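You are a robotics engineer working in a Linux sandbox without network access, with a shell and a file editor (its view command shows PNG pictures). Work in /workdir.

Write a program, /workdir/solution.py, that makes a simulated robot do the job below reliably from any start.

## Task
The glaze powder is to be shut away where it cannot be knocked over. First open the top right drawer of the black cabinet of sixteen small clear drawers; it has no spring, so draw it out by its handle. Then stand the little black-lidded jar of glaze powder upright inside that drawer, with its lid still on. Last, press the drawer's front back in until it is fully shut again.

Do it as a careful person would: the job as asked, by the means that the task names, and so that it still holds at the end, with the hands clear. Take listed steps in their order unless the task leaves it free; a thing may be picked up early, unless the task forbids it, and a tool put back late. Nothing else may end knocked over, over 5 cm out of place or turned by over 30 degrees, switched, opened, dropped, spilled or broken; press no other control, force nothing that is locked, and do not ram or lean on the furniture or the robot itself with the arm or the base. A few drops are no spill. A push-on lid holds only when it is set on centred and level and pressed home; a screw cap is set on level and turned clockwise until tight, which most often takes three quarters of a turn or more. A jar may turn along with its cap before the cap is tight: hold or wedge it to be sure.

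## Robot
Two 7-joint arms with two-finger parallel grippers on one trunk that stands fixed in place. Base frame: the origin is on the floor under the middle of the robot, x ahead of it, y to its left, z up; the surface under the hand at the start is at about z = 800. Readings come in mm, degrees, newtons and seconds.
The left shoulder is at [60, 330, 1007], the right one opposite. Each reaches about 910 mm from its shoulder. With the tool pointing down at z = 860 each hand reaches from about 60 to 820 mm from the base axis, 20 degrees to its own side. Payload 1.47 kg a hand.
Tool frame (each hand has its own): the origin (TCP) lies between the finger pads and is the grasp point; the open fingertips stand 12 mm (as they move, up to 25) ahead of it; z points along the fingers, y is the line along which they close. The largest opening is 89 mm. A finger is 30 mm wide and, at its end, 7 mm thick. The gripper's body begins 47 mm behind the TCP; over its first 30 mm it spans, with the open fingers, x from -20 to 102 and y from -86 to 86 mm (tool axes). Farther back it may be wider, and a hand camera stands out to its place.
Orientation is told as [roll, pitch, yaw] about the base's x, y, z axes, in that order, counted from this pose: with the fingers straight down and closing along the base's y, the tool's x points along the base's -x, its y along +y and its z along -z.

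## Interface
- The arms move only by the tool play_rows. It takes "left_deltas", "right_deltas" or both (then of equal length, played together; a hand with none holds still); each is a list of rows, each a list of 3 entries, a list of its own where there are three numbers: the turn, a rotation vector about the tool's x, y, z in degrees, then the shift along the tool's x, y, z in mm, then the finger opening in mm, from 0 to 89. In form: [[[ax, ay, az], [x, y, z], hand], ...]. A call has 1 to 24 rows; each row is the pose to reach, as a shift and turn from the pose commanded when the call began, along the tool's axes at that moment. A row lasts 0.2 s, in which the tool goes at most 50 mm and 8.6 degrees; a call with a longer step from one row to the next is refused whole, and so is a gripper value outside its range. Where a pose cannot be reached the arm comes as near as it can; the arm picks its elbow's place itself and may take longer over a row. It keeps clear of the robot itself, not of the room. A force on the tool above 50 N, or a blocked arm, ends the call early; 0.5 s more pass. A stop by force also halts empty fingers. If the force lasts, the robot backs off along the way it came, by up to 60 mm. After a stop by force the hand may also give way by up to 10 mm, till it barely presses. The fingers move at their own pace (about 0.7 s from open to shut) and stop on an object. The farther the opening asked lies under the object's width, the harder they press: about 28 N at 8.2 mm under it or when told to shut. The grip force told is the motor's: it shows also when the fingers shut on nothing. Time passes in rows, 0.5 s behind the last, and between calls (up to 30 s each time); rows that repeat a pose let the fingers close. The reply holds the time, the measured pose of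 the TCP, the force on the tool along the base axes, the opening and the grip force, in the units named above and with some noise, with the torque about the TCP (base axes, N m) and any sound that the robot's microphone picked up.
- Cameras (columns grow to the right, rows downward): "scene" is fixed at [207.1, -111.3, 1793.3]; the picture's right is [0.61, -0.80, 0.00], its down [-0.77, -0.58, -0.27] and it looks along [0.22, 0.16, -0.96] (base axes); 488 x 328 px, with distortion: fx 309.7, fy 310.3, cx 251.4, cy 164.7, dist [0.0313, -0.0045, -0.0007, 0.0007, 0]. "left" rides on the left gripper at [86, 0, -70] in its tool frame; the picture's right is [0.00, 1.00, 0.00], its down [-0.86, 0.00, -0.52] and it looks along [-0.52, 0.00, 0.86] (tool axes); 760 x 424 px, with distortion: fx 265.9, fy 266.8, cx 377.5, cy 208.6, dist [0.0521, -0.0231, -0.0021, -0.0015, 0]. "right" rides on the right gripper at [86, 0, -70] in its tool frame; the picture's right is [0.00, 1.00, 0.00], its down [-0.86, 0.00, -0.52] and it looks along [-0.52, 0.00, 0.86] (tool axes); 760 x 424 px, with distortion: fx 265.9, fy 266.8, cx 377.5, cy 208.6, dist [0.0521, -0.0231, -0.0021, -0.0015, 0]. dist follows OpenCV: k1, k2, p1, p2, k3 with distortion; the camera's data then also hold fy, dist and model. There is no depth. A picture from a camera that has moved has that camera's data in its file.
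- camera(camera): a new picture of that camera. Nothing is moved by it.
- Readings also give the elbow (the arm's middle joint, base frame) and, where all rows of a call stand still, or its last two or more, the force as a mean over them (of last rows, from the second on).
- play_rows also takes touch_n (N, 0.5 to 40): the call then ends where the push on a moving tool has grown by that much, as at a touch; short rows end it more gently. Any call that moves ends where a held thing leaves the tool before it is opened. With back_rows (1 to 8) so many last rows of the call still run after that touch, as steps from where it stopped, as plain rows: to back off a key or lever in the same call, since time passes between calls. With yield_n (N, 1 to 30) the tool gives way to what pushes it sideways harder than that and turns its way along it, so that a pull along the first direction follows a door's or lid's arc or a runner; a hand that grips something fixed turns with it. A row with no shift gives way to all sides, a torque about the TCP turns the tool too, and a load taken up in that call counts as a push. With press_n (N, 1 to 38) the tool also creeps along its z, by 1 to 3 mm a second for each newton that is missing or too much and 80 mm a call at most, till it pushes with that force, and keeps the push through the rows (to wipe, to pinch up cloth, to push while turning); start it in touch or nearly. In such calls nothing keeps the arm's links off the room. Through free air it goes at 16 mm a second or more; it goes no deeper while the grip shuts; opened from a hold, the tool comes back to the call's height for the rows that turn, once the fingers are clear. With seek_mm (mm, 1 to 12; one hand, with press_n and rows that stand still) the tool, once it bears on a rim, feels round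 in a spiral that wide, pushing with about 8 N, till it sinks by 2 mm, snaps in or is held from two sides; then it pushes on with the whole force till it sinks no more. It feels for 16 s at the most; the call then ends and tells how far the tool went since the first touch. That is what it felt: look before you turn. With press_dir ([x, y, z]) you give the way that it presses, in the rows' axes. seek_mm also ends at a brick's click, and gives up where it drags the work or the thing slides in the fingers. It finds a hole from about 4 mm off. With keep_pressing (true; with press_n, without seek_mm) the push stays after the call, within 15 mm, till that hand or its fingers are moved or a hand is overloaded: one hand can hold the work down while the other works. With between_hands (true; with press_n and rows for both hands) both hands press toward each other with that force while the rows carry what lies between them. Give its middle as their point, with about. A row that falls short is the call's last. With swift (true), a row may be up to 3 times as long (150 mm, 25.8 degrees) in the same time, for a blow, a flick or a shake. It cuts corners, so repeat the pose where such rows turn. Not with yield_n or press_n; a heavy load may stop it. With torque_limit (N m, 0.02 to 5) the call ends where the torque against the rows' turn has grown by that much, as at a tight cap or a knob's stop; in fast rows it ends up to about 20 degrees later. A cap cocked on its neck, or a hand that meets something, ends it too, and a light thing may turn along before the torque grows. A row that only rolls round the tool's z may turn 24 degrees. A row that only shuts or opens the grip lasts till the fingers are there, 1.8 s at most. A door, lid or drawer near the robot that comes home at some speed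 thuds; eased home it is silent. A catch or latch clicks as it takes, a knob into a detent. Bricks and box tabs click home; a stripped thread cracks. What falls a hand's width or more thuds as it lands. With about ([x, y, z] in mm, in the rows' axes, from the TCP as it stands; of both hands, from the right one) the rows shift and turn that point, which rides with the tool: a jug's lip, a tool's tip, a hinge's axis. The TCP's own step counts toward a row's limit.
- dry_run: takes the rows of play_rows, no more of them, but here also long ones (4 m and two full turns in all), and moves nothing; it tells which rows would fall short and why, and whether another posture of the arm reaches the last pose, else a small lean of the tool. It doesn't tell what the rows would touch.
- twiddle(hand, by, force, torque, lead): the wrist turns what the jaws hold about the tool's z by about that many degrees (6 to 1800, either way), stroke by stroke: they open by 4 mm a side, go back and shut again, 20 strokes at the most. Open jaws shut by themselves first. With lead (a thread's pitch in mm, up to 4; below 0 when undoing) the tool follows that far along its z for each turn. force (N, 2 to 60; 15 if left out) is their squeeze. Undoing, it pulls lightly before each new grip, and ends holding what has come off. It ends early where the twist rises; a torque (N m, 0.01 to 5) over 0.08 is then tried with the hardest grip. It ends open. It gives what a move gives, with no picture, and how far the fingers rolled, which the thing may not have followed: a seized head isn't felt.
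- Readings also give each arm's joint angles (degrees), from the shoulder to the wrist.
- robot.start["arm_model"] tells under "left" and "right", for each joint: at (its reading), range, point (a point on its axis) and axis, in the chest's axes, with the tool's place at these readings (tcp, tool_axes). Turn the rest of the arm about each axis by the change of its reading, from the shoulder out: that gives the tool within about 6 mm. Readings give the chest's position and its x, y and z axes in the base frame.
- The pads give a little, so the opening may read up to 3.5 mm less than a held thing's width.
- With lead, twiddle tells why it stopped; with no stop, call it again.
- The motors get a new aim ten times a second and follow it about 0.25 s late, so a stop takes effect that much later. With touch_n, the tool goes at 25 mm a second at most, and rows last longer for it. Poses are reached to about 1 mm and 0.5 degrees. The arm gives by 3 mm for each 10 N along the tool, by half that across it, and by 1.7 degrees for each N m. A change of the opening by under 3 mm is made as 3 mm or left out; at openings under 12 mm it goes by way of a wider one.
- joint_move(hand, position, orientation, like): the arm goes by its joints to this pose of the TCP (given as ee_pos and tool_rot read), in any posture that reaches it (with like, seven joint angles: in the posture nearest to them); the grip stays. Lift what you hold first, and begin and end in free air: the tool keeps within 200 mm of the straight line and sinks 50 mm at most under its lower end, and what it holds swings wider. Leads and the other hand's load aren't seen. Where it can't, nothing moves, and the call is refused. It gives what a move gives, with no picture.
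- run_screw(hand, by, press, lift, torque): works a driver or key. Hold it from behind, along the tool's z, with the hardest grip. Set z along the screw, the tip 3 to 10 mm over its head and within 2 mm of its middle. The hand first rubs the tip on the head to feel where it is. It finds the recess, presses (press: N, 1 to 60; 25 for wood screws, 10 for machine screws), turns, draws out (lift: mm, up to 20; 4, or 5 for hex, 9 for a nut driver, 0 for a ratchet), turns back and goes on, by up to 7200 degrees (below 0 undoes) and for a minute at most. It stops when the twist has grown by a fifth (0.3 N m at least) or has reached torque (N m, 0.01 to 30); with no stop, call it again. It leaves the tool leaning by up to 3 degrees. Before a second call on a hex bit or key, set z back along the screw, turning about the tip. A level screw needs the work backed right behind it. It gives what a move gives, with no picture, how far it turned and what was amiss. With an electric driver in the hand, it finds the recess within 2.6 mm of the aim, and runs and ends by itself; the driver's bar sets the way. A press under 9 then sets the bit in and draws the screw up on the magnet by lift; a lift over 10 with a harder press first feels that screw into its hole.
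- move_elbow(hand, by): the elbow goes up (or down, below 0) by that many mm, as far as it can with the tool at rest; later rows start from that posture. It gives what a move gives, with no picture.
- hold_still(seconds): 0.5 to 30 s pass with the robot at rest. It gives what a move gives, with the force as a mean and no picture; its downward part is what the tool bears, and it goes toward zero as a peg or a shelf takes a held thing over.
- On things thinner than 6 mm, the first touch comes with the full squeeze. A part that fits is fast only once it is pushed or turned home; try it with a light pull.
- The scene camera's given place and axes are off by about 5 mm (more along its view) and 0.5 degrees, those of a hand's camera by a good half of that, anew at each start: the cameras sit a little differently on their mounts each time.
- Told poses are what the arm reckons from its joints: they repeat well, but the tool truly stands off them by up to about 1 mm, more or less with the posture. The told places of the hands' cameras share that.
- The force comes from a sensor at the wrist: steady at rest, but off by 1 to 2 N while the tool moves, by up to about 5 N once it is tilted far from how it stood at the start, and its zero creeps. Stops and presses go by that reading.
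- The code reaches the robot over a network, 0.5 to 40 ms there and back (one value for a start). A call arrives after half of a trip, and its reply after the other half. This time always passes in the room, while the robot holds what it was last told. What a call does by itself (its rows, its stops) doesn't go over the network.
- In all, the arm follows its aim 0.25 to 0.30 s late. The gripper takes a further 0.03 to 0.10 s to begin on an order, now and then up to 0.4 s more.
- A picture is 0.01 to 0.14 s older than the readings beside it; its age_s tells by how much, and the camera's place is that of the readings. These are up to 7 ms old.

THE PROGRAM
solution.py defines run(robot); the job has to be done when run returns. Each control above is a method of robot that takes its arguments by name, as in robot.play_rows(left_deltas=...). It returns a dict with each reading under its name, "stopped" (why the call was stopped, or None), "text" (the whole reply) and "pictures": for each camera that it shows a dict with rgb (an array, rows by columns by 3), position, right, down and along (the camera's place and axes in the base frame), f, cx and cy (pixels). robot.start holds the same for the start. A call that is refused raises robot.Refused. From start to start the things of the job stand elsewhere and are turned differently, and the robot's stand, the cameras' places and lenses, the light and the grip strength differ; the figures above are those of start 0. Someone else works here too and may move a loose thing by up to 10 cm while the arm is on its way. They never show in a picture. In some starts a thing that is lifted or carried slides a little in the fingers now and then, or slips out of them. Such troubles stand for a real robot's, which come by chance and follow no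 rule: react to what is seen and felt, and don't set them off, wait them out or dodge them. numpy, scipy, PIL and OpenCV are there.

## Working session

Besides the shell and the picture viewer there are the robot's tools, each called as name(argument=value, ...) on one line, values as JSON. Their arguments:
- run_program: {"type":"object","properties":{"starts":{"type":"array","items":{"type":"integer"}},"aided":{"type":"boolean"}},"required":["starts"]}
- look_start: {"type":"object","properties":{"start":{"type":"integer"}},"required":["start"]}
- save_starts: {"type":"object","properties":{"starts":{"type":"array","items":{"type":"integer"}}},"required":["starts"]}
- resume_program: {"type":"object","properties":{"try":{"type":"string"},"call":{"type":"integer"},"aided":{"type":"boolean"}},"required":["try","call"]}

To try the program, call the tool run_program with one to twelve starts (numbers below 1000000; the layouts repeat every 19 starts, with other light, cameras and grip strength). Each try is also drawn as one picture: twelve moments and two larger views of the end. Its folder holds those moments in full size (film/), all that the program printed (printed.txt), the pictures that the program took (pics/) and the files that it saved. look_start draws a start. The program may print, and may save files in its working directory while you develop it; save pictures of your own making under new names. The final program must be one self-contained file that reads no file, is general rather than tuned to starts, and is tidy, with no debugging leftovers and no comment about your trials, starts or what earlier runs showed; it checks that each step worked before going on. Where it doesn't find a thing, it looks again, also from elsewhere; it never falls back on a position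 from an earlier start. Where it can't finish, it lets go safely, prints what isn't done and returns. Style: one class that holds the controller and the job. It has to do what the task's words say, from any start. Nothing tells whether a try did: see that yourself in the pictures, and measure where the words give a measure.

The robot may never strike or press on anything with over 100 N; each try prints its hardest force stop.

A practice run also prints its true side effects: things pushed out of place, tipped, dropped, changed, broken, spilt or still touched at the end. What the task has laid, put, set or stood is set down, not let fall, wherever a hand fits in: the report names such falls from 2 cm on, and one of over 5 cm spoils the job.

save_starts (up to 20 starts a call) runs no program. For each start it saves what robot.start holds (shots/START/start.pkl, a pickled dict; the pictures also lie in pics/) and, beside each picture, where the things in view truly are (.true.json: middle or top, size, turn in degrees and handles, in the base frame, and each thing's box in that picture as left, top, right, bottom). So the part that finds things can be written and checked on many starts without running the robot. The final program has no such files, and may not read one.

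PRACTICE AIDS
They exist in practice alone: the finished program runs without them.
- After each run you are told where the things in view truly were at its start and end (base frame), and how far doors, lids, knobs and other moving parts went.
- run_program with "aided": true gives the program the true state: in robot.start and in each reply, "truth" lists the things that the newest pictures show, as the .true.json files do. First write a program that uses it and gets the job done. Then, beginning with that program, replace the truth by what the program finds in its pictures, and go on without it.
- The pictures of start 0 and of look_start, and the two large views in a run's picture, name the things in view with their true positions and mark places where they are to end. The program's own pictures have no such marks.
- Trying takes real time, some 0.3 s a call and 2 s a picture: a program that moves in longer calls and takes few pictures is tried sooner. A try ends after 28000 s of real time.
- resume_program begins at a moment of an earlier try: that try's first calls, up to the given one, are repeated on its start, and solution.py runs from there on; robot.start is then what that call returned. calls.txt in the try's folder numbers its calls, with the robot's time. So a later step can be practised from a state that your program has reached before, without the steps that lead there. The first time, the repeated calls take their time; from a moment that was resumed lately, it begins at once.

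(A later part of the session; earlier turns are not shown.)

```bash
cd /workdir; python3 -c "
import pickle,json,glob
for s in range(19):
    d=pickle.load(open(f'shots/{s}/start.pkl','rb'))
    print('==',s,d['left_ee_pos'],d['right_ee_pos'],d['left_tool_rot'],d['right_tool_rot'],d['chest position'], d['pictures']['scene']['position'])
    T={}
    for c in ['scene','left','right']:
        for t in json.load(open(f'shots/{s}/pics/000_{c}.true.json'))['things']:
            T.setdefault(t['name'],(t,[]))[1].append(c[0])
    for n,(t,c) in T.items():
        print('   ',n,''.join(c),{k:v for k,v in t.items() if k not in('name','box','moves')})
"
python3 -c "
from PIL import Image
for cam,cols in (('scene',4),('left',3),('right',3)):
    ims=[Image.open(f'shots/{s}/pics/000_{cam}.png') for s in range(19)]
    w,h=ims[0].size
    for k in range(0,19,12 if cam=='scene' else 9):
        sub=ims[k:k+(12 if cam=='scene' else 9)]
        M=Image.new('RGB',(w*cols,h*3))
        for i,im in enumerate(sub): M.paste(im,((i%cols)*w,(i//cols)*h))
        M.save(f'/tmp/m_{cam}_{k}.png')
"; ls /tmp/m_*
```

```text
== 0 [301.2, 109.6, 1284.4] [336.7, -200.6, 1259.2] [0.0, 0.0, 0.0] [0.0, 0.0, -0.1] [0.2, -0.0, 1007.0] [ 207.1 -111.3 1793.3]
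    top right parts cabinet drawer slr {'centre': [659.0, 24.0, 1048.0], 'handles': [[576.0, 24.0, 1063.0]], 'axis': [-1.0, 0.0, 0.0], 'now': 0.0, 'shut_open': [0.0, 125.0]}
    glaze powder jar slr {'centre': [400.0, -196.0, 824.0], 'size': [44.0, 44.0, 48.0], 'yaw': -90.0, 'tilt': 0, 'foot_top_z': [800.0, 848.0]}
    lid slr {'centre': [400.0, -196.0, 845.0], 'size': [37.0, 37.0, 13.0], 'yaw': -90.0, 'tilt': 0, 'foot_top_z': [838.0, 851.0]}
    model door step slr {'centre': [617.0, 216.0, 1035.0], 'size': [50.0, 22.0, 9.0], 'yaw': -99.0, 'tilt': 0, 'foot_top_z': [1031.0, 1040.0]}
    top third parts cabinet drawer slr {'centre': [659.0, 121.0, 1048.0], 'handles': [[576.0, 121.0, 1063.0]], 'axis': [-1.0, 0.0, 0.0], 'now': 0.0, 'shut_open': [0.0, 125.0]}
    top second parts cabinet drawer slr {'centre': [659.0, 218.0, 1048.0], 'handles': [[576.0, 218.0, 1063.0]], 'axis': [-1.0, 0.0, 0.0], 'now': 0.0, 'shut_open': [0.0, 125.0]}
== 1 [308.7, 86.9, 1281.4] [353.6, -167.6, 1234.7] [0.0, 0.0, 0.0] [-0.1, 0.1, 0.0] [0.1, 0.1, 1007.0] [ 360.7  128.1 1805.9]
    top right parts cabinet drawer slr {'centre': [659.0, 24.0, 1048.0], 'handles': [[576.0, 24.0, 1063.0]], 'axis': [-1.0, 0.0, 0.0], 'now': 0.0, 'shut_open': [0.0, 125.0]}
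    glaze powder jar slr {'centre': [400.0, -215.0, 824.0], 'size': [44.0, 44.0, 48.0], 'yaw': -90.0, 'tilt': 0, 'foot_top_z': [800.0, 848.0]}
    lid slr {'centre': [400.0, -215.0, 845.0], 'size': [37.0, 37.0, 13.0], 'yaw': -90.0, 'tilt': 0, 'foot_top_z': [838.0, 851.0]}
    model door step ssllrr {'centre': [617.0, 216.0, 1035.0], 'size': [50.0, 22.0, 9.0], 'yaw': -99.0, 'tilt': 0, 'foot_top_z': [1031.0, 1040.0]}
    top third parts cabinet drawer slr {'centre': [659.0, 121.0, 1048.0], 'handles': [[576.0, 121.0, 1063.0]], 'axis': [-1.0, 0.0, 0.0], 'now': 0.0, 'shut_open': [0.0, 125.0]}
    model kerbstone slr {'centre': [617.0, 24.0, 964.0], 'size': [45.0, 10.0, 12.0], 'yaw': -82.0, 'tilt': 0, 'foot_top_z': [958.0, 970.0]}
    top second parts cabinet drawer slr {'centre': [659.0, 218.0, 1048.0], 'handles': [[576.0, 218.0, 1063.0]], 'axis': [-1.0, 0.0, 0.0], 'now': 0.0, 'shut_open': [0.0, 125.0]}
    second right parts cabinet drawer slr {'centre': [659.0, 24.0, 975.0], 'handles': [[576.0, 24.0, 990.0]], 'axis': [-1.0, 0.0, 0.0], 'now': 0.0, 'shut_open': [0.0, 125.0]}
    model plank slr {'centre': [614.0, 121.0, 959.0], 'size': [64.0, 16.0, 3.0], 'yaw': -95.0, 'tilt': 0, 'foot_top_z': [958.0, 961.0]}
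== 2 [306.5, 92.7, 1288.4] [327.0, -214.7, 1264.5] [0.0, 0.0, 0.0] [0.0, 0.0, 0.0] [-0.1, -0.1, 1007.0] [ 263.6   87.  1820. ]
    top right parts cabinet drawer slr {'centre': [659.0, 24.0, 1048.0], 'handles': [[576.0, 24.0, 1063.0]], 'axis': [-1.0, 0.0, 0.0], 'now': 0.0, 'shut_open': [0.0, 125.0]}
    glaze powder jar slr {'centre': [525.0, -260.0, 824.0], 'size': [44.0, 44.0, 48.0], 'yaw': -90.0, 'tilt': 0, 'foot_top_z': [800.0, 848.0]}
    top right parts cabinet drawer inside slr {'top': [660.0, 24.0, 1031.0], 'size': [83.0, 145.0], 'yaw': -90.0}
    model door step slr {'centre': [617.0, 217.0, 1035.0], 'size': [50.0, 22.0, 9.0], 'yaw': -99.0, 'tilt': 0, 'foot_top_z': [1031.0, 1040.0]}
    top third parts cabinet drawer slr {'centre': [659.0, 121.0, 1048.0], 'handles': [[576.0, 121.0, 1063.0]], 'axis': [-1.0, 0.0, 0.0], 'now': 0.0, 'shut_open': [0.0, 125.0]}
    top second parts cabinet drawer slr {'centre': [659.0, 218.0, 1048.0], 'handles': [[576.0, 218.0, 1063.0]], 'axis': [-1.0, 0.0, 0.0], 'now': 0.0, 'shut_open': [0.0, 125.0]}
== 3 [298.9, 115.1, 1269.0] [285.5, -145.5, 1300.1] [0.0, 0.0, 0.0] [-0.1, 0.1, 0.1] [-0.1, 0.1, 1007.0] [ 477.3   56.1 1862.4]
    top right parts cabinet drawer slr {'centre': [709.0, 24.0, 1048.0], 'handles': [[626.0, 24.0, 1063.0]], 'axis': [-1.0, 0.0, 0.0], 'now': 0.0, 'shut_open': [0.0, 125.0]}
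    glaze powder jar slr {'centre': [549.0, -260.0, 824.0], 'size': [44.0, 44.0, 48.0], 'yaw': -90.0, 'tilt': 0, 'foot_top_z': [800.0, 848.0]}
    top right parts cabinet drawer inside slr {'top': [710.0, 24.0, 1031.0], 'size': [83.0, 145.0], 'yaw': -90.0}
    model door step slr {'centre': [667.0, 217.0, 1035.0], 'size': [50.0, 22.0, 9.0], 'yaw': -99.0, 'tilt': 0, 'foot_top_z': [1031.0, 1040.0]}
== 4 [376.1, 110.1, 1223.4] [294.4, -126.5, 1286.1] [0.0, 0.0, 0.0] [0.0, 0.0, 0.0] [-0.0, 0.1, 1007.1] [ 543.4 -174.  1849.9]
    top right parts cabinet drawer slr {'centre': [709.0, 24.0, 1048.0], 'handles': [[626.0, 24.0, 1063.0]], 'axis': [-1.0, 0.0, 0.0], 'now': 0.0, 'shut_open': [0.0, 125.0]}
    glaze powder jar slr {'centre': [450.0, -301.0, 824.0], 'size': [44.0, 44.0, 48.0], 'yaw': -90.0, 'tilt': 0, 'foot_top_z': [800.0, 848.0]}
    top right parts cabinet drawer inside slr {'top': [711.0, 24.0, 1031.0], 'size': [83.0, 145.0], 'yaw': -90.0}
    model door step ssllrr {'centre': [667.0, 216.0, 1035.0], 'size': [50.0, 22.0, 9.0], 'yaw': -99.0, 'tilt': 0, 'foot_top_z': [1031.0, 1040.0]}
    top third parts cabinet drawer slr {'centre': [709.0, 121.0, 1048.0], 'handles': [[626.0, 121.0, 1063.0]], 'axis': [-1.0, 0.0, 0.0], 'now': 0.0, 'shut_open': [0.0, 125.0]}
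    model plank ssllrr {'centre': [664.0, 121.0, 959.0], 'size': [64.0, 16.0, 3.0], 'yaw': -95.0, 'tilt': 0, 'foot_top_z': [958.0, 961.0]}
    top second parts cabinet drawer slr {'centre': [709.0, 218.0, 1048.0], 'handles': [[626.0, 218.0, 1063.0]], 'axis': [-1.0, 0.0, 0.0], 'now': 0.0, 'shut_open': [0.0, 125.0]}
    model kerbstone slr {'centre': [667.0, 24.0, 964.0], 'size': [45.0, 10.0, 12.0], 'yaw': -82.0, 'tilt': 0, 'foot_top_z': [958.0, 970.0]}
    model cobble slr {'centre': [666.0, 315.0, 1036.0], 'size': [14.0, 12.0, 10.0], 'yaw': -86.0, 'tilt': 0, 'foot_top_z': [1031.0, 1041.0]}
    cork tile slr {'centre': [668.0, 218.0, 960.0], 'size': [40.0, 28.0, 5.0], 'yaw': -97.0, 'tilt': 0, 'foot_top_z': [958.0, 963.0]}
    second third parts cabinet drawer slr {'centre': [709.0, 121.0, 975.0], 'handles': [[626.0, 121.0, 990.0]], 'axis': [-1.0, 0.0, 0.0], 'now': 0.0, 'shut_open': [0.0, 125.0]}
    second right parts cabinet drawer slr {'centre': [709.0, 24.0, 975.0], 'handles': [[626.0, 24.0, 990.0]], 'axis': [-1.0, 0.0, 0.0], 'now': 0.0, 'shut_open': [0.0, 125.0]}
    marker pen slr {'centre': [470.0, 59.0, 809.0], 'size': [135.0, 20.0, 18.0], 'yaw': -80.0, 'tilt': 0, 'foot_top_z': [800.0, 818.0]}
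    top left parts cabinet drawer slr {'centre': [709.0, 315.0, 1048.0], 'handles': [[626.0, 315.0, 1063.0]], 'axis': [-1.0, 0.0, 0.0], 'now': 0.0, 'shut_open': [0.0, 125.0]}
== 5 [368.6, 132.5, 1206.4] [355.4, -165.5, 1227.8] [0.0, 0.0, 0.0] [0.1, -0.1, -0.2] [-0.1, 0.1, 1007.0] [ 448.3   -3.2 1859.6]
    top right parts cabinet drawer slr {'centre': [609.0, 24.0, 1048.0], 'handles': [[526.0, 24.0, 1063.0]], 'axis': [-1.0, 0.0, 0.0], 'now': 0.0, 'shut_open': [0.0, 125.0]}
    glaze powder jar slr {'centre': [430.0, -260.0, 824.0], 'size': [44.0, 44.0, 48.0], 'yaw': -90.0, 'tilt': 0, 'foot_top_z': [800.0, 848.0]}
    model door step ssllrr {'centre': [567.0, 216.0, 1035.0], 'size': [50.0, 22.0, 9.0], 'yaw': -99.0, 'tilt': 0, 'foot_top_z': [1031.0, 1040.0]}
    top third parts cabinet drawer slr {'centre': [609.0, 121.0, 1048.0], 'handles': [[526.0, 121.0, 1063.0]], 'axis': [-1.0, 0.0, 0.0], 'now': 0.0, 'shut_open': [0.0, 125.0]}
    top second parts cabinet drawer slr {'centre': [609.0, 218.0, 1048.0], 'handles': [[526.0, 218.0, 1063.0]], 'axis': [-1.0, 0.0, 0.0], 'now': 0.0, 'shut_open': [0.0, 125.0]}
    model plank slr {'centre': [564.0, 121.0, 959.0], 'size': [64.0, 16.0, 3.0], 'yaw': -95.0, 'tilt': 0, 'foot_top_z': [958.0, 961.0]}
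    model cobble slr {'centre': [566.0, 315.0, 1036.0], 'size': [14.0, 12.0, 10.0], 'yaw': -86.0, 'tilt': 0, 'foot_top_z': [1031.0, 1041.0]}
    cork tile slr {'centre': [568.0, 218.0, 960.0], 'size': [40.0, 28.0, 5.0], 'yaw': -97.0, 'tilt': 0, 'foot_top_z': [958.0, 963.0]}
    model kerbstone slr {'centre': [567.0, 24.0, 964.0], 'size': [45.0, 10.0, 12.0], 'yaw': -82.0, 'tilt': 0, 'foot_top_z': [958.0, 970.0]}
    second third parts cabinet drawer slr {'centre': [609.0, 121.0, 975.0], 'handles': [[526.0, 121.0, 990.0]], 'axis': [-1.0, 0.0, 0.0], 'now': 0.0, 'shut_open': [0.0, 125.0]}
    top left parts cabinet drawer slr {'centre': [609.0, 315.0, 1048.0], 'handles': [[526.0, 315.0, 1063.0]], 'axis': [-1.0, 0.0, 0.0], 'now': 0.0, 'shut_open': [0.0, 125.0]}
    second second parts cabinet drawer slr {'centre': [609.0, 218.0, 975.0], 'handles': [[526.0, 218.0, 990.0]], 'axis': [-1.0, 0.0, 0.0], 'now': 0.0, 'shut_open': [0.0, 125.0]}
    second right parts cabinet drawer slr {'centre': [609.0, 24.0, 975.0], 'handles': [[526.0, 24.0, 990.0]], 'axis': [-1.0, 0.0, 0.0], 'now': 0.0, 'shut_open': [0.0, 125.0]}
    model coping stone slr {'centre': [565.0, 313.0, 962.0], 'size': [34.0, 20.0, 8.0], 'yaw': -98.0, 'tilt': 0, 'foot_top_z': [958.0, 966.0]}
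    model floor tile slr {'centre': [569.0, 124.0, 887.0], 'size': [24.0, 24.0, 4.0], 'yaw': -89.0, 'tilt': 0, 'foot_top_z': [885.0, 889.0]}
== 6 [309.3, 84.9, 1245.3] [341.0, -192.2, 1195.0] [0.0, -0.1, 0.0] [0.0, 0.0, 0.0] [-0.0, 0.1, 1007.0] [ 452.9   43.5 1858.5]
    top right parts cabinet drawer slr {'centre': [659.0, 24.0, 1048.0], 'handles': [[576.0, 24.0, 1063.0]], 'axis': [-1.0, 0.0, 0.0], 'now': 0.0, 'shut_open': [0.0, 125.0]}
    glaze powder jar slr {'centre': [518.0, -260.0, 824.0], 'size': [44.0, 44.0, 48.0], 'yaw': -90.0, 'tilt': 0, 'foot_top_z': [800.0, 848.0]}
    lid slr {'centre': [518.0, -260.0, 845.0], 'size': [37.0, 37.0, 13.0], 'yaw': -90.0, 'tilt': 0, 'foot_top_z': [838.0, 851.0]}
    model door step ssllrr {'centre': [617.0, 217.0, 1035.0], 'size': [50.0, 22.0, 9.0], 'yaw': -99.0, 'tilt': 0, 'foot_top_z': [1031.0, 1040.0]}
    top third parts cabinet drawer slr {'centre': [659.0, 121.0, 1048.0], 'handles': [[576.0, 121.0, 1063.0]], 'axis': [-1.0, 0.0, 0.0], 'now': 0.0, 'shut_open': [0.0, 125.0]}
    model plank slr {'centre': [614.0, 121.0, 959.0], 'size': [64.0, 16.0, 3.0], 'yaw': -95.0, 'tilt': 0, 'foot_top_z': [958.0, 961.0]}
    model kerbstone slr {'centre': [617.0, 24.0, 964.0], 'size': [45.0, 10.0, 12.0], 'yaw': -82.0, 'tilt': 0, 'foot_top_z': [958.0, 970.0]}
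    top second parts cabinet drawer slr {'centre': [659.0, 218.0, 1048.0], 'handles': [[576.0, 218.0, 1063.0]], 'axis': [-1.0, 0.0, 0.0], 'now': 0.0, 'shut_open': [0.0, 125.0]}
    model cobble slr {'centre': [616.0, 315.0, 1036.0], 'size': [14.0, 12.0, 10.0], 'yaw': -86.0, 'tilt': 0, 'foot_top_z': [1031.0, 1041.0]}
    cork tile slr {'centre': [618.0, 218.0, 960.0], 'size': [40.0, 28.0, 5.0], 'yaw': -97.0, 'tilt': 0, 'foot_top_z': [958.0, 963.0]}
    second right parts cabinet drawer slr {'centre': [659.0, 24.0, 975.0], 'handles': [[576.0, 24.0, 990.0]], 'axis': [-1.0, 0.0, 0.0], 'now': 0.0, 'shut_open': [0.0, 125.0]}
    second third parts cabinet drawer slr {'centre': [659.0, 121.0, 975.0], 'handles': [[576.0, 121.0, 990.0]], 'axis': [-1.0, 0.0, 0.0], 'now': 0.0, 'shut_open': [0.0, 125.0]}
== 7 [308.5, 86.5, 1268.3] [342.4, -190.2, 1194.8] [0.0, 0.0, 0.1] [0.0, 0.0, 0.0] [0.0, 0.0, 1007.0] [ 399.  -117.6 1831.4]
    top right parts cabinet drawer slr {'centre': [709.0, 24.0, 1048.0], 'handles': [[626.0, 24.0, 1063.0]], 'axis': [-1.0, 0.0, 0.0], 'now': 0.0, 'shut_open': [0.0, 125.0]}
    glaze powder jar slr {'centre': [450.0, -219.0, 824.0], 'size': [44.0, 44.0, 48.0], 'yaw': -90.0, 'tilt': 0, 'foot_top_z': [800.0, 848.0]}
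    top right parts cabinet drawer inside slr {'top': [711.0, 24.0, 1031.0], 'size': [83.0, 145.0], 'yaw': -90.0}
    lid slr {'centre': [450.0, -219.0, 845.0], 'size': [37.0, 37.0, 13.0], 'yaw': -90.0, 'tilt': 0, 'foot_top_z': [838.0, 851.0]}
    record board slr {'centre': [480.0, -79.0, 801.0], 'size': [127.0, 76.0, 1.0], 'yaw': -86.0, 'tilt': 0, 'foot_top_z': [800.0, 801.0]}
    model door step slr {'centre': [667.0, 216.0, 1035.0], 'size': [50.0, 22.0, 9.0], 'yaw': -99.0, 'tilt': 0, 'foot_top_z': [1031.0, 1040.0]}
== 8 [301.7, 105.2, 1288.7] [268.0, -175.7, 1295.7] [-0.1, 0.0, -0.1] [0.0, 0.0, 0.0] [0.0, -0.2, 1007.0] [ 336.2 -179.6 1855. ]
    top right parts cabinet drawer slr {'centre': [709.0, 24.0, 1048.0], 'handles': [[626.0, 24.0, 1063.0]], 'axis': [-1.0, 0.0, 0.0], 'now': 0.0, 'shut_open': [0.0, 125.0]}
    glaze powder jar slr {'centre': [531.0, -260.0, 824.0], 'size': [44.0, 44.0, 48.0], 'yaw': -90.0, 'tilt': 0, 'foot_top_z': [800.0, 848.0]}
    top right parts cabinet drawer inside slr {'top': [710.0, 24.0, 1031.0], 'size': [83.0, 145.0], 'yaw': -90.0}
== 9 [367.9, 132.3, 1218.4] [287.9, -139.9, 1279.7] [-0.1, 0.0, 0.0] [0.0, 0.0, 0.0] [0.0, -0.0, 1007.0] [ 428.8   76.6 1827.4]
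    top right parts cabinet drawer slr {'centre': [709.0, 24.0, 1048.0], 'handles': [[626.0, 24.0, 1063.0]], 'axis': [-1.0, 0.0, 0.0], 'now': 0.0, 'shut_open': [0.0, 125.0]}
    glaze powder jar slr {'centre': [450.0, -213.0, 824.0], 'size': [44.0, 44.0, 48.0], 'yaw': -90.0, 'tilt': 0, 'foot_top_z': [800.0, 848.0]}
    top right parts cabinet drawer inside slr {'top': [711.0, 24.0, 1031.0], 'size': [83.0, 145.0], 'yaw': -90.0}
    model door step ssllrr {'centre': [667.0, 216.0, 1035.0], 'size': [50.0, 22.0, 9.0], 'yaw': -99.0, 'tilt': 0, 'foot_top_z': [1031.0, 1040.0]}
    top third parts cabinet drawer slr {'centre': [709.0, 121.0, 1048.0], 'handles': [[626.0, 121.0, 1063.0]], 'axis': [-1.0, 0.0, 0.0], 'now': 0.0, 'shut_open': [0.0, 125.0]}
    top second parts cabinet drawer slr {'centre': [709.0, 218.0, 1048.0], 'handles': [[626.0, 218.0, 1063.0]], 'axis': [-1.0, 0.0, 0.0], 'now': 0.0, 'shut_open': [0.0, 125.0]}
    model plank ssllrr {'centre': [664.0, 121.0, 959.0], 'size': [64.0, 16.0, 3.0], 'yaw': -95.0, 'tilt': 0, 'foot_top_z': [958.0, 961.0]}
    model cobble slr {'centre': [666.0, 315.0, 1036.0], 'size': [14.0, 12.0, 10.0], 'yaw': -86.0, 'tilt': 0, 'foot_top_z': [1031.0, 1041.0]}
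    cork tile slr {'centre': [668.0, 218.0, 960.0], 'size': [40.0, 28.0, 5.0], 'yaw': -97.0, 'tilt': 0, 'foot_top_z': [958.0, 963.0]}
    model kerbstone slr {'centre': [667.0, 24.0, 964.0], 'size': [45.0, 10.0, 12.0], 'yaw': -82.0, 'tilt': 0, 'foot_top_z': [958.0, 970.0]}
    second third parts cabinet drawer slr {'centre': [709.0, 121.0, 975.0], 'handles': [[626.0, 121.0, 990.0]], 'axis': [-1.0, 0.0, 0.0], 'now': 0.0, 'shut_open': [0.0, 125.0]}
    top left parts cabinet drawer slr {'centre': [709.0, 315.0, 1048.0], 'handles': [[626.0, 315.0, 1063.0]], 'axis': [-1.0, 0.0, 0.0], 'now': 0.0, 'shut_open': [0.0, 125.0]}
    marker pen slr {'centre': [470.0, 147.0, 809.0], 'size': [135.0, 20.0, 18.0], 'yaw': -80.0, 'tilt': 0, 'foot_top_z': [800.0, 818.0]}
    second second parts cabinet drawer slr {'centre': [709.0, 218.0, 975.0], 'handles': [[626.0, 218.0, 990.0]], 'axis': [-1.0, 0.0, 0.0], 'now': 0.0, 'shut_open': [0.0, 125.0]}
== 10 [305.3, 96.1, 1256.9] [341.5, -191.6, 1243.6] [0.0, 0.0, 0.0] [0.0, 0.0, 0.0] [-0.0, 0.1, 1007.1] [ 119.1 -182.7 1786.5]
< truncated 121 characters >0, 0.0, 0.0], 'now': 0.0, 'shut_open': [0.0, 125.0]}
    glaze powder jar slr {'centre': [366.0, -260.0, 824.0], 'size': [44.0, 44.0, 48.0], 'yaw': -90.0, 'tilt': 0, 'foot_top_z': [800.0, 848.0]}
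    top right parts cabinet drawer inside slr {'top': [661.0, 24.0, 1031.0], 'size': [83.0, 145.0], 'yaw': -90.0}
    model door step ssllrr {'centre': [617.0, 216.0, 1035.0], 'size': [50.0, 22.0, 9.0], 'yaw': -99.0, 'tilt': 0, 'foot_top_z': [1031.0, 1040.0]}
    lid slr {'centre': [366.0, -260.0, 845.0], 'size': [37.0, 37.0, 13.0], 'yaw': -90.0, 'tilt': 0, 'foot_top_z': [838.0, 851.0]}
    top third parts cabinet drawer slr {'centre': [659.0, 121.0, 1048.0], 'handles': [[576.0, 121.0, 1063.0]], 'axis': [-1.0, 0.0, 0.0], 'now': 0.0, 'shut_open': [0.0, 125.0]}
    top second parts cabinet drawer slr {'centre': [659.0, 218.0, 1048.0], 'handles': [[576.0, 218.0, 1063.0]], 'axis': [-1.0, 0.0, 0.0], 'now': 0.0, 'shut_open': [0.0, 125.0]}
    model plank slr {'centre': [614.0, 121.0, 959.0], 'size': [64.0, 16.0, 3.0], 'yaw': -95.0, 'tilt': 0, 'foot_top_z': [958.0, 961.0]}
    model kerbstone slr {'centre': [617.0, 24.0, 964.0], 'size': [45.0, 10.0, 12.0], 'yaw': -82.0, 'tilt': 0, 'foot_top_z': [958.0, 970.0]}
    model cobble slr {'centre': [616.0, 315.0, 1036.0], 'size': [14.0, 12.0, 10.0], 'yaw': -86.0, 'tilt': 0, 'foot_top_z': [1031.0, 1041.0]}
    cork tile slr {'centre': [618.0, 218.0, 960.0], 'size': [40.0, 28.0, 5.0], 'yaw': -97.0, 'tilt': 0, 'foot_top_z': [958.0, 963.0]}
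== 11 [306.7, 92.7, 1282.4] [356.5, -161.6, 1235.5] [0.1, 0.1, 0.0] [0.0, -0.1, 0.0] [-0.1, 0.0, 1007.0] [ 156.8 -160.2 1802.9]
    top right parts cabinet drawer slr {'centre': [659.0, 24.0, 1048.0], 'handles': [[576.0, 24.0, 1063.0]], 'axis': [-1.0, 0.0, 0.0], 'now': 0.0, 'shut_open': [0.0, 125.0]}
    glaze powder jar slr {'centre': [400.0, -295.0, 824.0], 'size': [44.0, 44.0, 48.0], 'yaw': -90.0, 'tilt': 0, 'foot_top_z': [800.0, 848.0]}
    lid slr {'centre': [400.0, -295.0, 845.0], 'size': [37.0, 37.0, 13.0], 'yaw': -90.0, 'tilt': 0, 'foot_top_z': [838.0, 851.0]}
    model door step ssllrr {'centre': [617.0, 217.0, 1035.0], 'size': [50.0, 22.0, 9.0], 'yaw': -99.0, 'tilt': 0, 'foot_top_z': [1031.0, 1040.0]}
    model kerbstone slr {'centre': [617.0, 24.0, 964.0], 'size': [45.0, 10.0, 12.0], 'yaw': -82.0, 'tilt': 0, 'foot_top_z': [958.0, 970.0]}
    top third parts cabinet drawer slr {'centre': [659.0, 121.0, 1048.0], 'handles': [[576.0, 121.0, 1063.0]], 'axis': [-1.0, 0.0, 0.0], 'now': 0.0, 'shut_open': [0.0, 125.0]}
    second right parts cabinet drawer slr {'centre': [659.0, 24.0, 975.0], 'handles': [[576.0, 24.0, 990.0]], 'axis': [-1.0, 0.0, 0.0], 'now': 0.0, 'shut_open': [0.0, 125.0]}
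    record board slr {'centre': [430.0, -155.0, 801.0], 'size': [127.0, 76.0, 1.0], 'yaw': -86.0, 'tilt': 0, 'foot_top_z': [800.0, 801.0]}
    top second parts cabinet drawer slr {'centre': [659.0, 218.0, 1048.0], 'handles': [[576.0, 218.0, 1063.0]], 'axis': [-1.0, 0.0, 0.0], 'now': 0.0, 'shut_open': [0.0, 125.0]}
    model plank slr {'centre': [614.0, 121.0, 959.0], 'size': [64.0, 16.0, 3.0], 'yaw': -95.0, 'tilt': 0, 'foot_top_z': [958.0, 961.0]}
== 12 [374.7, 114.9, 1224.5] [339.9, -193.2, 1219.6] [-0.1, -0.1, 0.1] [0.0, -0.1, 0.1] [-0.0, -0.0, 1007.1] [ 557.6   28.2 1819. ]
    top right parts cabinet drawer slr {'centre': [709.0, 24.0, 1048.0], 'handles': [[626.0, 24.0, 1063.0]], 'axis': [-1.0, 0.0, 0.0], 'now': 0.0, 'shut_open': [0.0, 125.0]}
    glaze powder jar slr {'centre': [450.0, -153.0, 824.0], 'size': [44.0, 44.0, 48.0], 'yaw': -90.0, 'tilt': 0, 'foot_top_z': [800.0, 848.0]}
    top right parts cabinet drawer inside slr {'top': [710.0, 24.0, 1031.0], 'size': [83.0, 145.0], 'yaw': -90.0}
    model door step ssllrr {'centre': [667.0, 217.0, 1035.0], 'size': [50.0, 22.0, 9.0], 'yaw': -99.0, 'tilt': 0, 'foot_top_z': [1031.0, 1040.0]}
    top third parts cabinet drawer slr {'centre': [709.0, 121.0, 1048.0], 'handles': [[626.0, 121.0, 1063.0]], 'axis': [-1.0, 0.0, 0.0], 'now': 0.0, 'shut_open': [0.0, 125.0]}
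    lid slr {'centre': [450.0, -153.0, 845.0], 'size': [37.0, 37.0, 13.0], 'yaw': -90.0, 'tilt': 0, 'foot_top_z': [838.0, 851.0]}
    top second parts cabinet drawer slr {'centre': [709.0, 218.0, 1048.0], 'handles': [[626.0, 218.0, 1063.0]], 'axis': [-1.0, 0.0, 0.0], 'now': 0.0, 'shut_open': [0.0, 125.0]}
    model plank ssllrr {'centre': [664.0, 121.0, 959.0], 'size': [64.0, 16.0, 3.0], 'yaw': -95.0, 'tilt': 0, 'foot_top_z': [958.0, 961.0]}
    model cobble slr {'centre': [666.0, 315.0, 1036.0], 'size': [14.0, 12.0, 10.0], 'yaw': -86.0, 'tilt': 0, 'foot_top_z': [1031.0, 1041.0]}
    model kerbstone slr {'centre': [667.0, 24.0, 964.0], 'size': [45.0, 10.0, 12.0], 'yaw': -82.0, 'tilt': 0, 'foot_top_z': [958.0, 970.0]}
    cork tile slr {'centre': [668.0, 218.0, 960.0], 'size': [40.0, 28.0, 5.0], 'yaw': -97.0, 'tilt': 0, 'foot_top_z': [958.0, 963.0]}
    second third parts cabinet drawer slr {'centre': [709.0, 121.0, 975.0], 'handles': [[626.0, 121.0, 990.0]], 'axis': [-1.0, 0.0, 0.0], 'now': 0.0, 'shut_open': [0.0, 125.0]}
    second right parts cabinet drawer slr {'centre': [709.0, 24.0, 975.0], 'handles': [[626.0, 24.0, 990.0]], 'axis': [-1.0, 0.0, 0.0], 'now': 0.0, 'shut_open': [0.0, 125.0]}
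    top left parts cabinet drawer slr {'centre': [709.0, 315.0, 1048.0], 'handles': [[626.0, 315.0, 1063.0]], 'axis': [-1.0, 0.0, 0.0], 'now': 0.0, 'shut_open': [0.0, 125.0]}
== 13 [367.9, 131.4, 1206.4] [351.5, -171.8, 1231.5] [0.1, 0.0, -0.2] [0.0, 0.1, 0.0] [0.1, -0.1, 1006.9] [ 390.3  173.3 1819.4]
    top right parts cabinet drawer slr {'centre': [709.0, 24.0, 1048.0], 'handles': [[626.0, 24.0, 1063.0]], 'axis': [-1.0, 0.0, 0.0], 'now': 0.0, 'shut_open': [0.0, 125.0]}
    glaze powder jar slr {'centre': [414.0, -260.0, 824.0], 'size': [44.0, 44.0, 48.0], 'yaw': -90.0, 'tilt': 0, 'foot_top_z': [800.0, 848.0]}
    top right parts cabinet drawer inside slr {'top': [710.0, 24.0, 1031.0], 'size': [83.0, 145.0], 'yaw': -90.0}
    model door step ssllrr {'centre': [667.0, 217.0, 1035.0], 'size': [50.0, 22.0, 9.0], 'yaw': -99.0, 'tilt': 0, 'foot_top_z': [1031.0, 1040.0]}
    top third parts cabinet drawer slr {'centre': [709.0, 121.0, 1048.0], 'handles': [[626.0, 121.0, 1063.0]], 'axis': [-1.0, 0.0, 0.0], 'now': 0.0, 'shut_open': [0.0, 125.0]}
    top second parts cabinet drawer slr {'centre': [709.0, 218.0, 1048.0], 'handles': [[626.0, 218.0, 1063.0]], 'axis': [-1.0, 0.0, 0.0], 'now': 0.0, 'shut_open': [0.0, 125.0]}
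    model plank ssllrr {'centre': [664.0, 121.0, 959.0], 'size': [64.0, 16.0, 3.0], 'yaw': -95.0, 'tilt': 0, 'foot_top_z': [958.0, 961.0]}
    model cobble slr {'centre': [666.0, 315.0, 1036.0], 'size': [14.0, 12.0, 10.0], 'yaw': -86.0, 'tilt': 0, 'foot_top_z': [1031.0, 1041.0]}
    cork tile slr {'centre': [668.0, 218.0, 960.0], 'size': [40.0, 28.0, 5.0], 'yaw': -97.0, 'tilt': 0, 'foot_top_z': [958.0, 963.0]}
    lid slr {'centre': [414.0, -260.0, 845.0], 'size': [37.0, 37.0, 13.0], 'yaw': -90.0, 'tilt': 0, 'foot_top_z': [838.0, 851.0]}
    model kerbstone slr {'centre': [667.0, 24.0, 964.0], 'size': [45.0, 10.0, 12.0], 'yaw': -82.0, 'tilt': 0, 'foot_top_z': [958.0, 970.0]}
    marker pen slr {'centre': [434.0, 100.0, 809.0], 'size': [135.0, 20.0, 18.0], 'yaw': -80.0, 'tilt': 0, 'foot_top_z': [800.0, 818.0]}
    second third parts cabinet drawer slr {'centre': [709.0, 121.0, 975.0], 'handles': [[626.0, 121.0, 990.0]], 'axis': [-1.0, 0.0, 0.0], 'now': 0.0, 'shut_open': [0.0, 125.0]}
    top left parts cabinet drawer slr {'centre': [709.0, 315.0, 1048.0], 'handles': [[626.0, 315.0, 1063.0]], 'axis': [-1.0, 0.0, 0.0], 'now': 0.0, 'shut_open': [0.0, 125.0]}
== 14 [311.1, 78.1, 1274.0] [285.7, -144.5, 1288.9] [-0.1, -0.1, 0.0] [0.0, 0.0, 0.0] [-0.1, 0.0, 1007.2] [ 387.8   17.2 1833.9]
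    top right parts cabinet drawer slr {'centre': [659.0, 24.0, 1048.0], 'handles': [[576.0, 24.0, 1063.0]], 'axis': [-1.0, 0.0, 0.0], 'now': 0.0, 'shut_open': [0.0, 125.0]}
    glaze powder jar slr {'centre': [400.0, -229.0, 824.0], 'size': [44.0, 44.0, 48.0], 'yaw': -90.0, 'tilt': 0, 'foot_top_z': [800.0, 848.0]}
    top right parts cabinet drawer inside slr {'top': [661.0, 24.0, 1031.0], 'size': [83.0, 145.0], 'yaw': -90.0}
    model door step ssllrr {'centre': [617.0, 216.0, 1035.0], 'size': [50.0, 22.0, 9.0], 'yaw': -99.0, 'tilt': 0, 'foot_top_z': [1031.0, 1040.0]}
    top third parts cabinet drawer slr {'centre': [659.0, 121.0, 1048.0], 'handles': [[576.0, 121.0, 1063.0]], 'axis': [-1.0, 0.0, 0.0], 'now': 0.0, 'shut_open': [0.0, 125.0]}
    top second parts cabinet drawer slr {'centre': [659.0, 218.0, 1048.0], 'handles': [[576.0, 218.0, 1063.0]], 'axis': [-1.0, 0.0, 0.0], 'now': 0.0, 'shut_open': [0.0, 125.0]}
    model plank slr {'centre': [614.0, 121.0, 959.0], 'size': [64.0, 16.0, 3.0], 'yaw': -95.0, 'tilt': 0, 'foot_top_z': [958.0, 961.0]}
    model kerbstone slr {'centre': [617.0, 24.0, 964.0], 'size': [45.0, 10.0, 12.0], 'yaw': -82.0, 'tilt': 0, 'foot_top_z': [958.0, 970.0]}
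== 15 [299.2, 115.0, 1288.1] [352.2, -171.0, 1213.6] [0.0, 0.0, 0.0] [0.0, 0.1, 0.0] [-0.0, 0.1, 1006.9] [ 355.6 -332.7 2186.9]
    top right parts cabinet drawer slr {'centre': [609.0, 24.0, 1048.0], 'handles': [[526.0, 24.0, 1063.0]], 'axis': [-1.0, 0.0, 0.0], 'now': 0.0, 'shut_open': [0.0, 125.0]}
    glaze powder jar slr {'centre': [435.0, -260.0, 824.0], 'size': [44.0, 44.0, 48.0], 'yaw': -90.0, 'tilt': 0, 'foot_top_z': [800.0, 848.0]}
    top right parts cabinet drawer inside slr {'top': [611.0, 24.0, 1031.0], 'size': [83.0, 145.0], 'yaw': -90.0}
    model door step ssllrr {'centre': [567.0, 216.0, 1035.0], 'size': [50.0, 22.0, 9.0], 'yaw': -99.0, 'tilt': 0, 'foot_top_z': [1031.0, 1040.0]}
    model kerbstone slr {'centre': [567.0, 24.0, 964.0], 'size': [45.0, 10.0, 12.0], 'yaw': -82.0, 'tilt': 0, 'foot_top_z': [958.0, 970.0]}
    lid slr {'centre': [435.0, -260.0, 845.0], 'size': [37.0, 37.0, 13.0], 'yaw': -90.0, 'tilt': 0, 'foot_top_z': [838.0, 851.0]}
    top third parts cabinet drawer slr {'centre': [609.0, 121.0, 1048.0], 'handles': [[526.0, 121.0, 1063.0]], 'axis': [-1.0, 0.0, 0.0], 'now': 0.0, 'shut_open': [0.0, 125.0]}
    second right parts cabinet drawer slr {'centre': [609.0, 24.0, 975.0], 'handles': [[526.0, 24.0, 990.0]], 'axis': [-1.0, 0.0, 0.0], 'now': 0.0, 'shut_open': [0.0, 125.0]}
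    top second parts cabinet drawer slr {'centre': [609.0, 218.0, 1048.0], 'handles': [[526.0, 218.0, 1063.0]], 'axis': [-1.0, 0.0, 0.0], 'now': 0.0, 'shut_open': [0.0, 125.0]}
    model cobble slr {'centre': [566.0, 315.0, 1036.0], 'size': [14.0, 12.0, 10.0], 'yaw': -86.0, 'tilt': 0, 'foot_top_z': [1031.0, 1041.0]}
    model plank slr {'centre': [564.0, 121.0, 959.0], 'size': [64.0, 16.0, 3.0], 'yaw': -95.0, 'tilt': 0, 'foot_top_z': [958.0, 961.0]}
    record board slr {'centre': [465.0, -120.0, 801.0], 'size': [127.0, 76.0, 1.0], 'yaw': -86.0, 'tilt': 0, 'foot_top_z': [800.0, 801.0]}
    cork tile slr {'centre': [568.0, 218.0, 960.0], 'size': [40.0, 28.0, 5.0], 'yaw': -97.0, 'tilt': 0, 'foot_top_z': [958.0, 963.0]}
    balsa strip slr {'centre': [569.0, 24.0, 887.0], 'size': [68.0, 12.0, 4.0], 'yaw': -83.0, 'tilt': 0, 'foot_top_z': [885.0, 889.0]}
    top left parts cabinet drawer slr {'centre': [609.0, 315.0, 1048.0], 'handles': [[526.0, 315.0, 1063.0]], 'axis': [-1.0, 0.0, 0.0], 'now': 0.0, 'shut_open': [0.0, 125.0]}
== 16 [294.9, 124.1, 1296.1] [352.3, -171.0, 1232.6] [0.0, 0.0, 0.0] [0.0, 0.0, 0.0] [0.1, 0.1, 1007.0] [ 358.7  111.2 1854. ]
    top right parts cabinet drawer slr {'centre': [709.0, 24.0, 1048.0], 'handles': [[626.0, 24.0, 1063.0]], 'axis': [-1.0, 0.0, 0.0], 'now': 0.0, 'shut_open': [0.0, 125.0]}
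    glaze powder jar slr {'centre': [499.0, -260.0, 824.0], 'size': [44.0, 44.0, 48.0], 'yaw': -90.0, 'tilt': 0, 'foot_top_z': [800.0, 848.0]}
    top right parts cabinet drawer inside slr {'top': [711.0, 24.0, 1031.0], 'size': [83.0, 145.0], 'yaw': -90.0}
    lid slr {'centre': [499.0, -260.0, 845.0], 'size': [37.0, 37.0, 13.0], 'yaw': -90.0, 'tilt': 0, 'foot_top_z': [838.0, 851.0]}
== 17 [375.2, 113.5, 1203.9] [337.6, -198.4, 1267.2] [0.1, 0.0, 0.0] [0.1, -0.1, 0.0] [-0.0, -0.0, 1007.3] [ 378.9   20.8 1826. ]
    top right parts cabinet drawer slr {'centre': [659.0, 24.0, 1048.0], 'handles': [[576.0, 24.0, 1063.0]], 'axis': [-1.0, 0.0, 0.0], 'now': 0.0, 'shut_open': [0.0, 125.0]}
    glaze powder jar slr {'centre': [400.0, -185.0, 824.0], 'size': [44.0, 44.0, 48.0], 'yaw': -90.0, 'tilt': 0, 'foot_top_z': [800.0, 848.0]}
    model door step ssllrr {'centre': [617.0, 216.0, 1035.0], 'size': [50.0, 22.0, 9.0], 'yaw': -99.0, 'tilt': 0, 'foot_top_z': [1031.0, 1040.0]}
    top third parts cabinet drawer slr {'centre': [659.0, 121.0, 1048.0], 'handles': [[576.0, 121.0, 1063.0]], 'axis': [-1.0, 0.0, 0.0], 'now': 0.0, 'shut_open': [0.0, 125.0]}
    top second parts cabinet drawer slr {'centre': [659.0, 218.0, 1048.0], 'handles': [[576.0, 218.0, 1063.0]], 'axis': [-1.0, 0.0, 0.0], 'now': 0.0, 'shut_open': [0.0, 125.0]}
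    model plank ssllrr {'centre': [614.0, 121.0, 959.0], 'size': [64.0, 16.0, 3.0], 'yaw': -95.0, 'tilt': 0, 'foot_top_z': [958.0, 961.0]}
    model kerbstone ssllrr {'centre': [617.0, 24.0, 964.0], 'size': [45.0, 10.0, 12.0], 'yaw': -82.0, 'tilt': 0, 'foot_top_z': [958.0, 970.0]}
    model cobble slr {'centre': [616.0, 315.0, 1036.0], 'size': [14.0, 12.0, 10.0], 'yaw': -86.0, 'tilt': 0, 'foot_top_z': [1031.0, 1041.0]}
    cork tile slr {'centre': [618.0, 218.0, 960.0], 'size': [40.0, 28.0, 5.0], 'yaw': -97.0, 'tilt': 0, 'foot_top_z': [958.0, 963.0]}
    second third parts cabinet drawer slr {'centre': [659.0, 121.0, 975.0], 'handles': [[576.0, 121.0, 990.0]], 'axis': [-1.0, 0.0, 0.0], 'now': 0.0, 'shut_open': [0.0, 125.0]}
    second right parts cabinet drawer slr {'centre': [659.0, 24.0, 975.0], 'handles': [[576.0, 24.0, 990.0]], 'axis': [-1.0, 0.0, 0.0], 'now': 0.0, 'shut_open': [0.0, 125.0]}
    second second parts cabinet drawer slr {'centre': [659.0, 218.0, 975.0], 'handles': [[576.0, 218.0, 990.0]], 'axis': [-1.0, 0.0, 0.0], 'now': 0.0, 'shut_open': [0.0, 125.0]}
    top left parts cabinet drawer slr {'centre': [659.0, 315.0, 1048.0], 'handles': [[576.0, 315.0, 1063.0]], 'axis': [-1.0, 0.0, 0.0], 'now': 0.0, 'shut_open': [0.0, 125.0]}
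== 18 [310.5, 79.1, 1270.6] [335.1, -202.2, 1195.7] [-0.1, -0.2, -0.1] [0.1, 0.0, 0.0] [0.0, -0.1, 1007.0] [ 530.7   85.7 1868.8]
    top right parts cabinet drawer slr {'centre': [759.0, 24.0, 1048.0], 'handles': [[676.0, 24.0, 1063.0]], 'axis': [-1.0, 0.0, 0.0], 'now': 0.0, 'shut_open': [0.0, 125.0]}
    glaze powder jar slr {'centre': [561.0, -260.0, 824.0], 'size': [44.0, 44.0, 48.0], 'yaw': -90.0, 'tilt': 0, 'foot_top_z': [800.0, 848.0]}
    lid slr {'centre': [561.0, -260.0, 845.0], 'size': [37.0, 37.0, 13.0], 'yaw': -90.0, 'tilt': 0, 'foot_top_z': [838.0, 851.0]}
/tmp/m_left_0.png
/tmp/m_left_18.png
/tmp/m_left_9.png
/tmp/m_right_0.png
/tmp/m_right_18.png
/tmp/m_right_9.png
/tmp/m_scene_0.png
/tmp/m_scene_12.png
```

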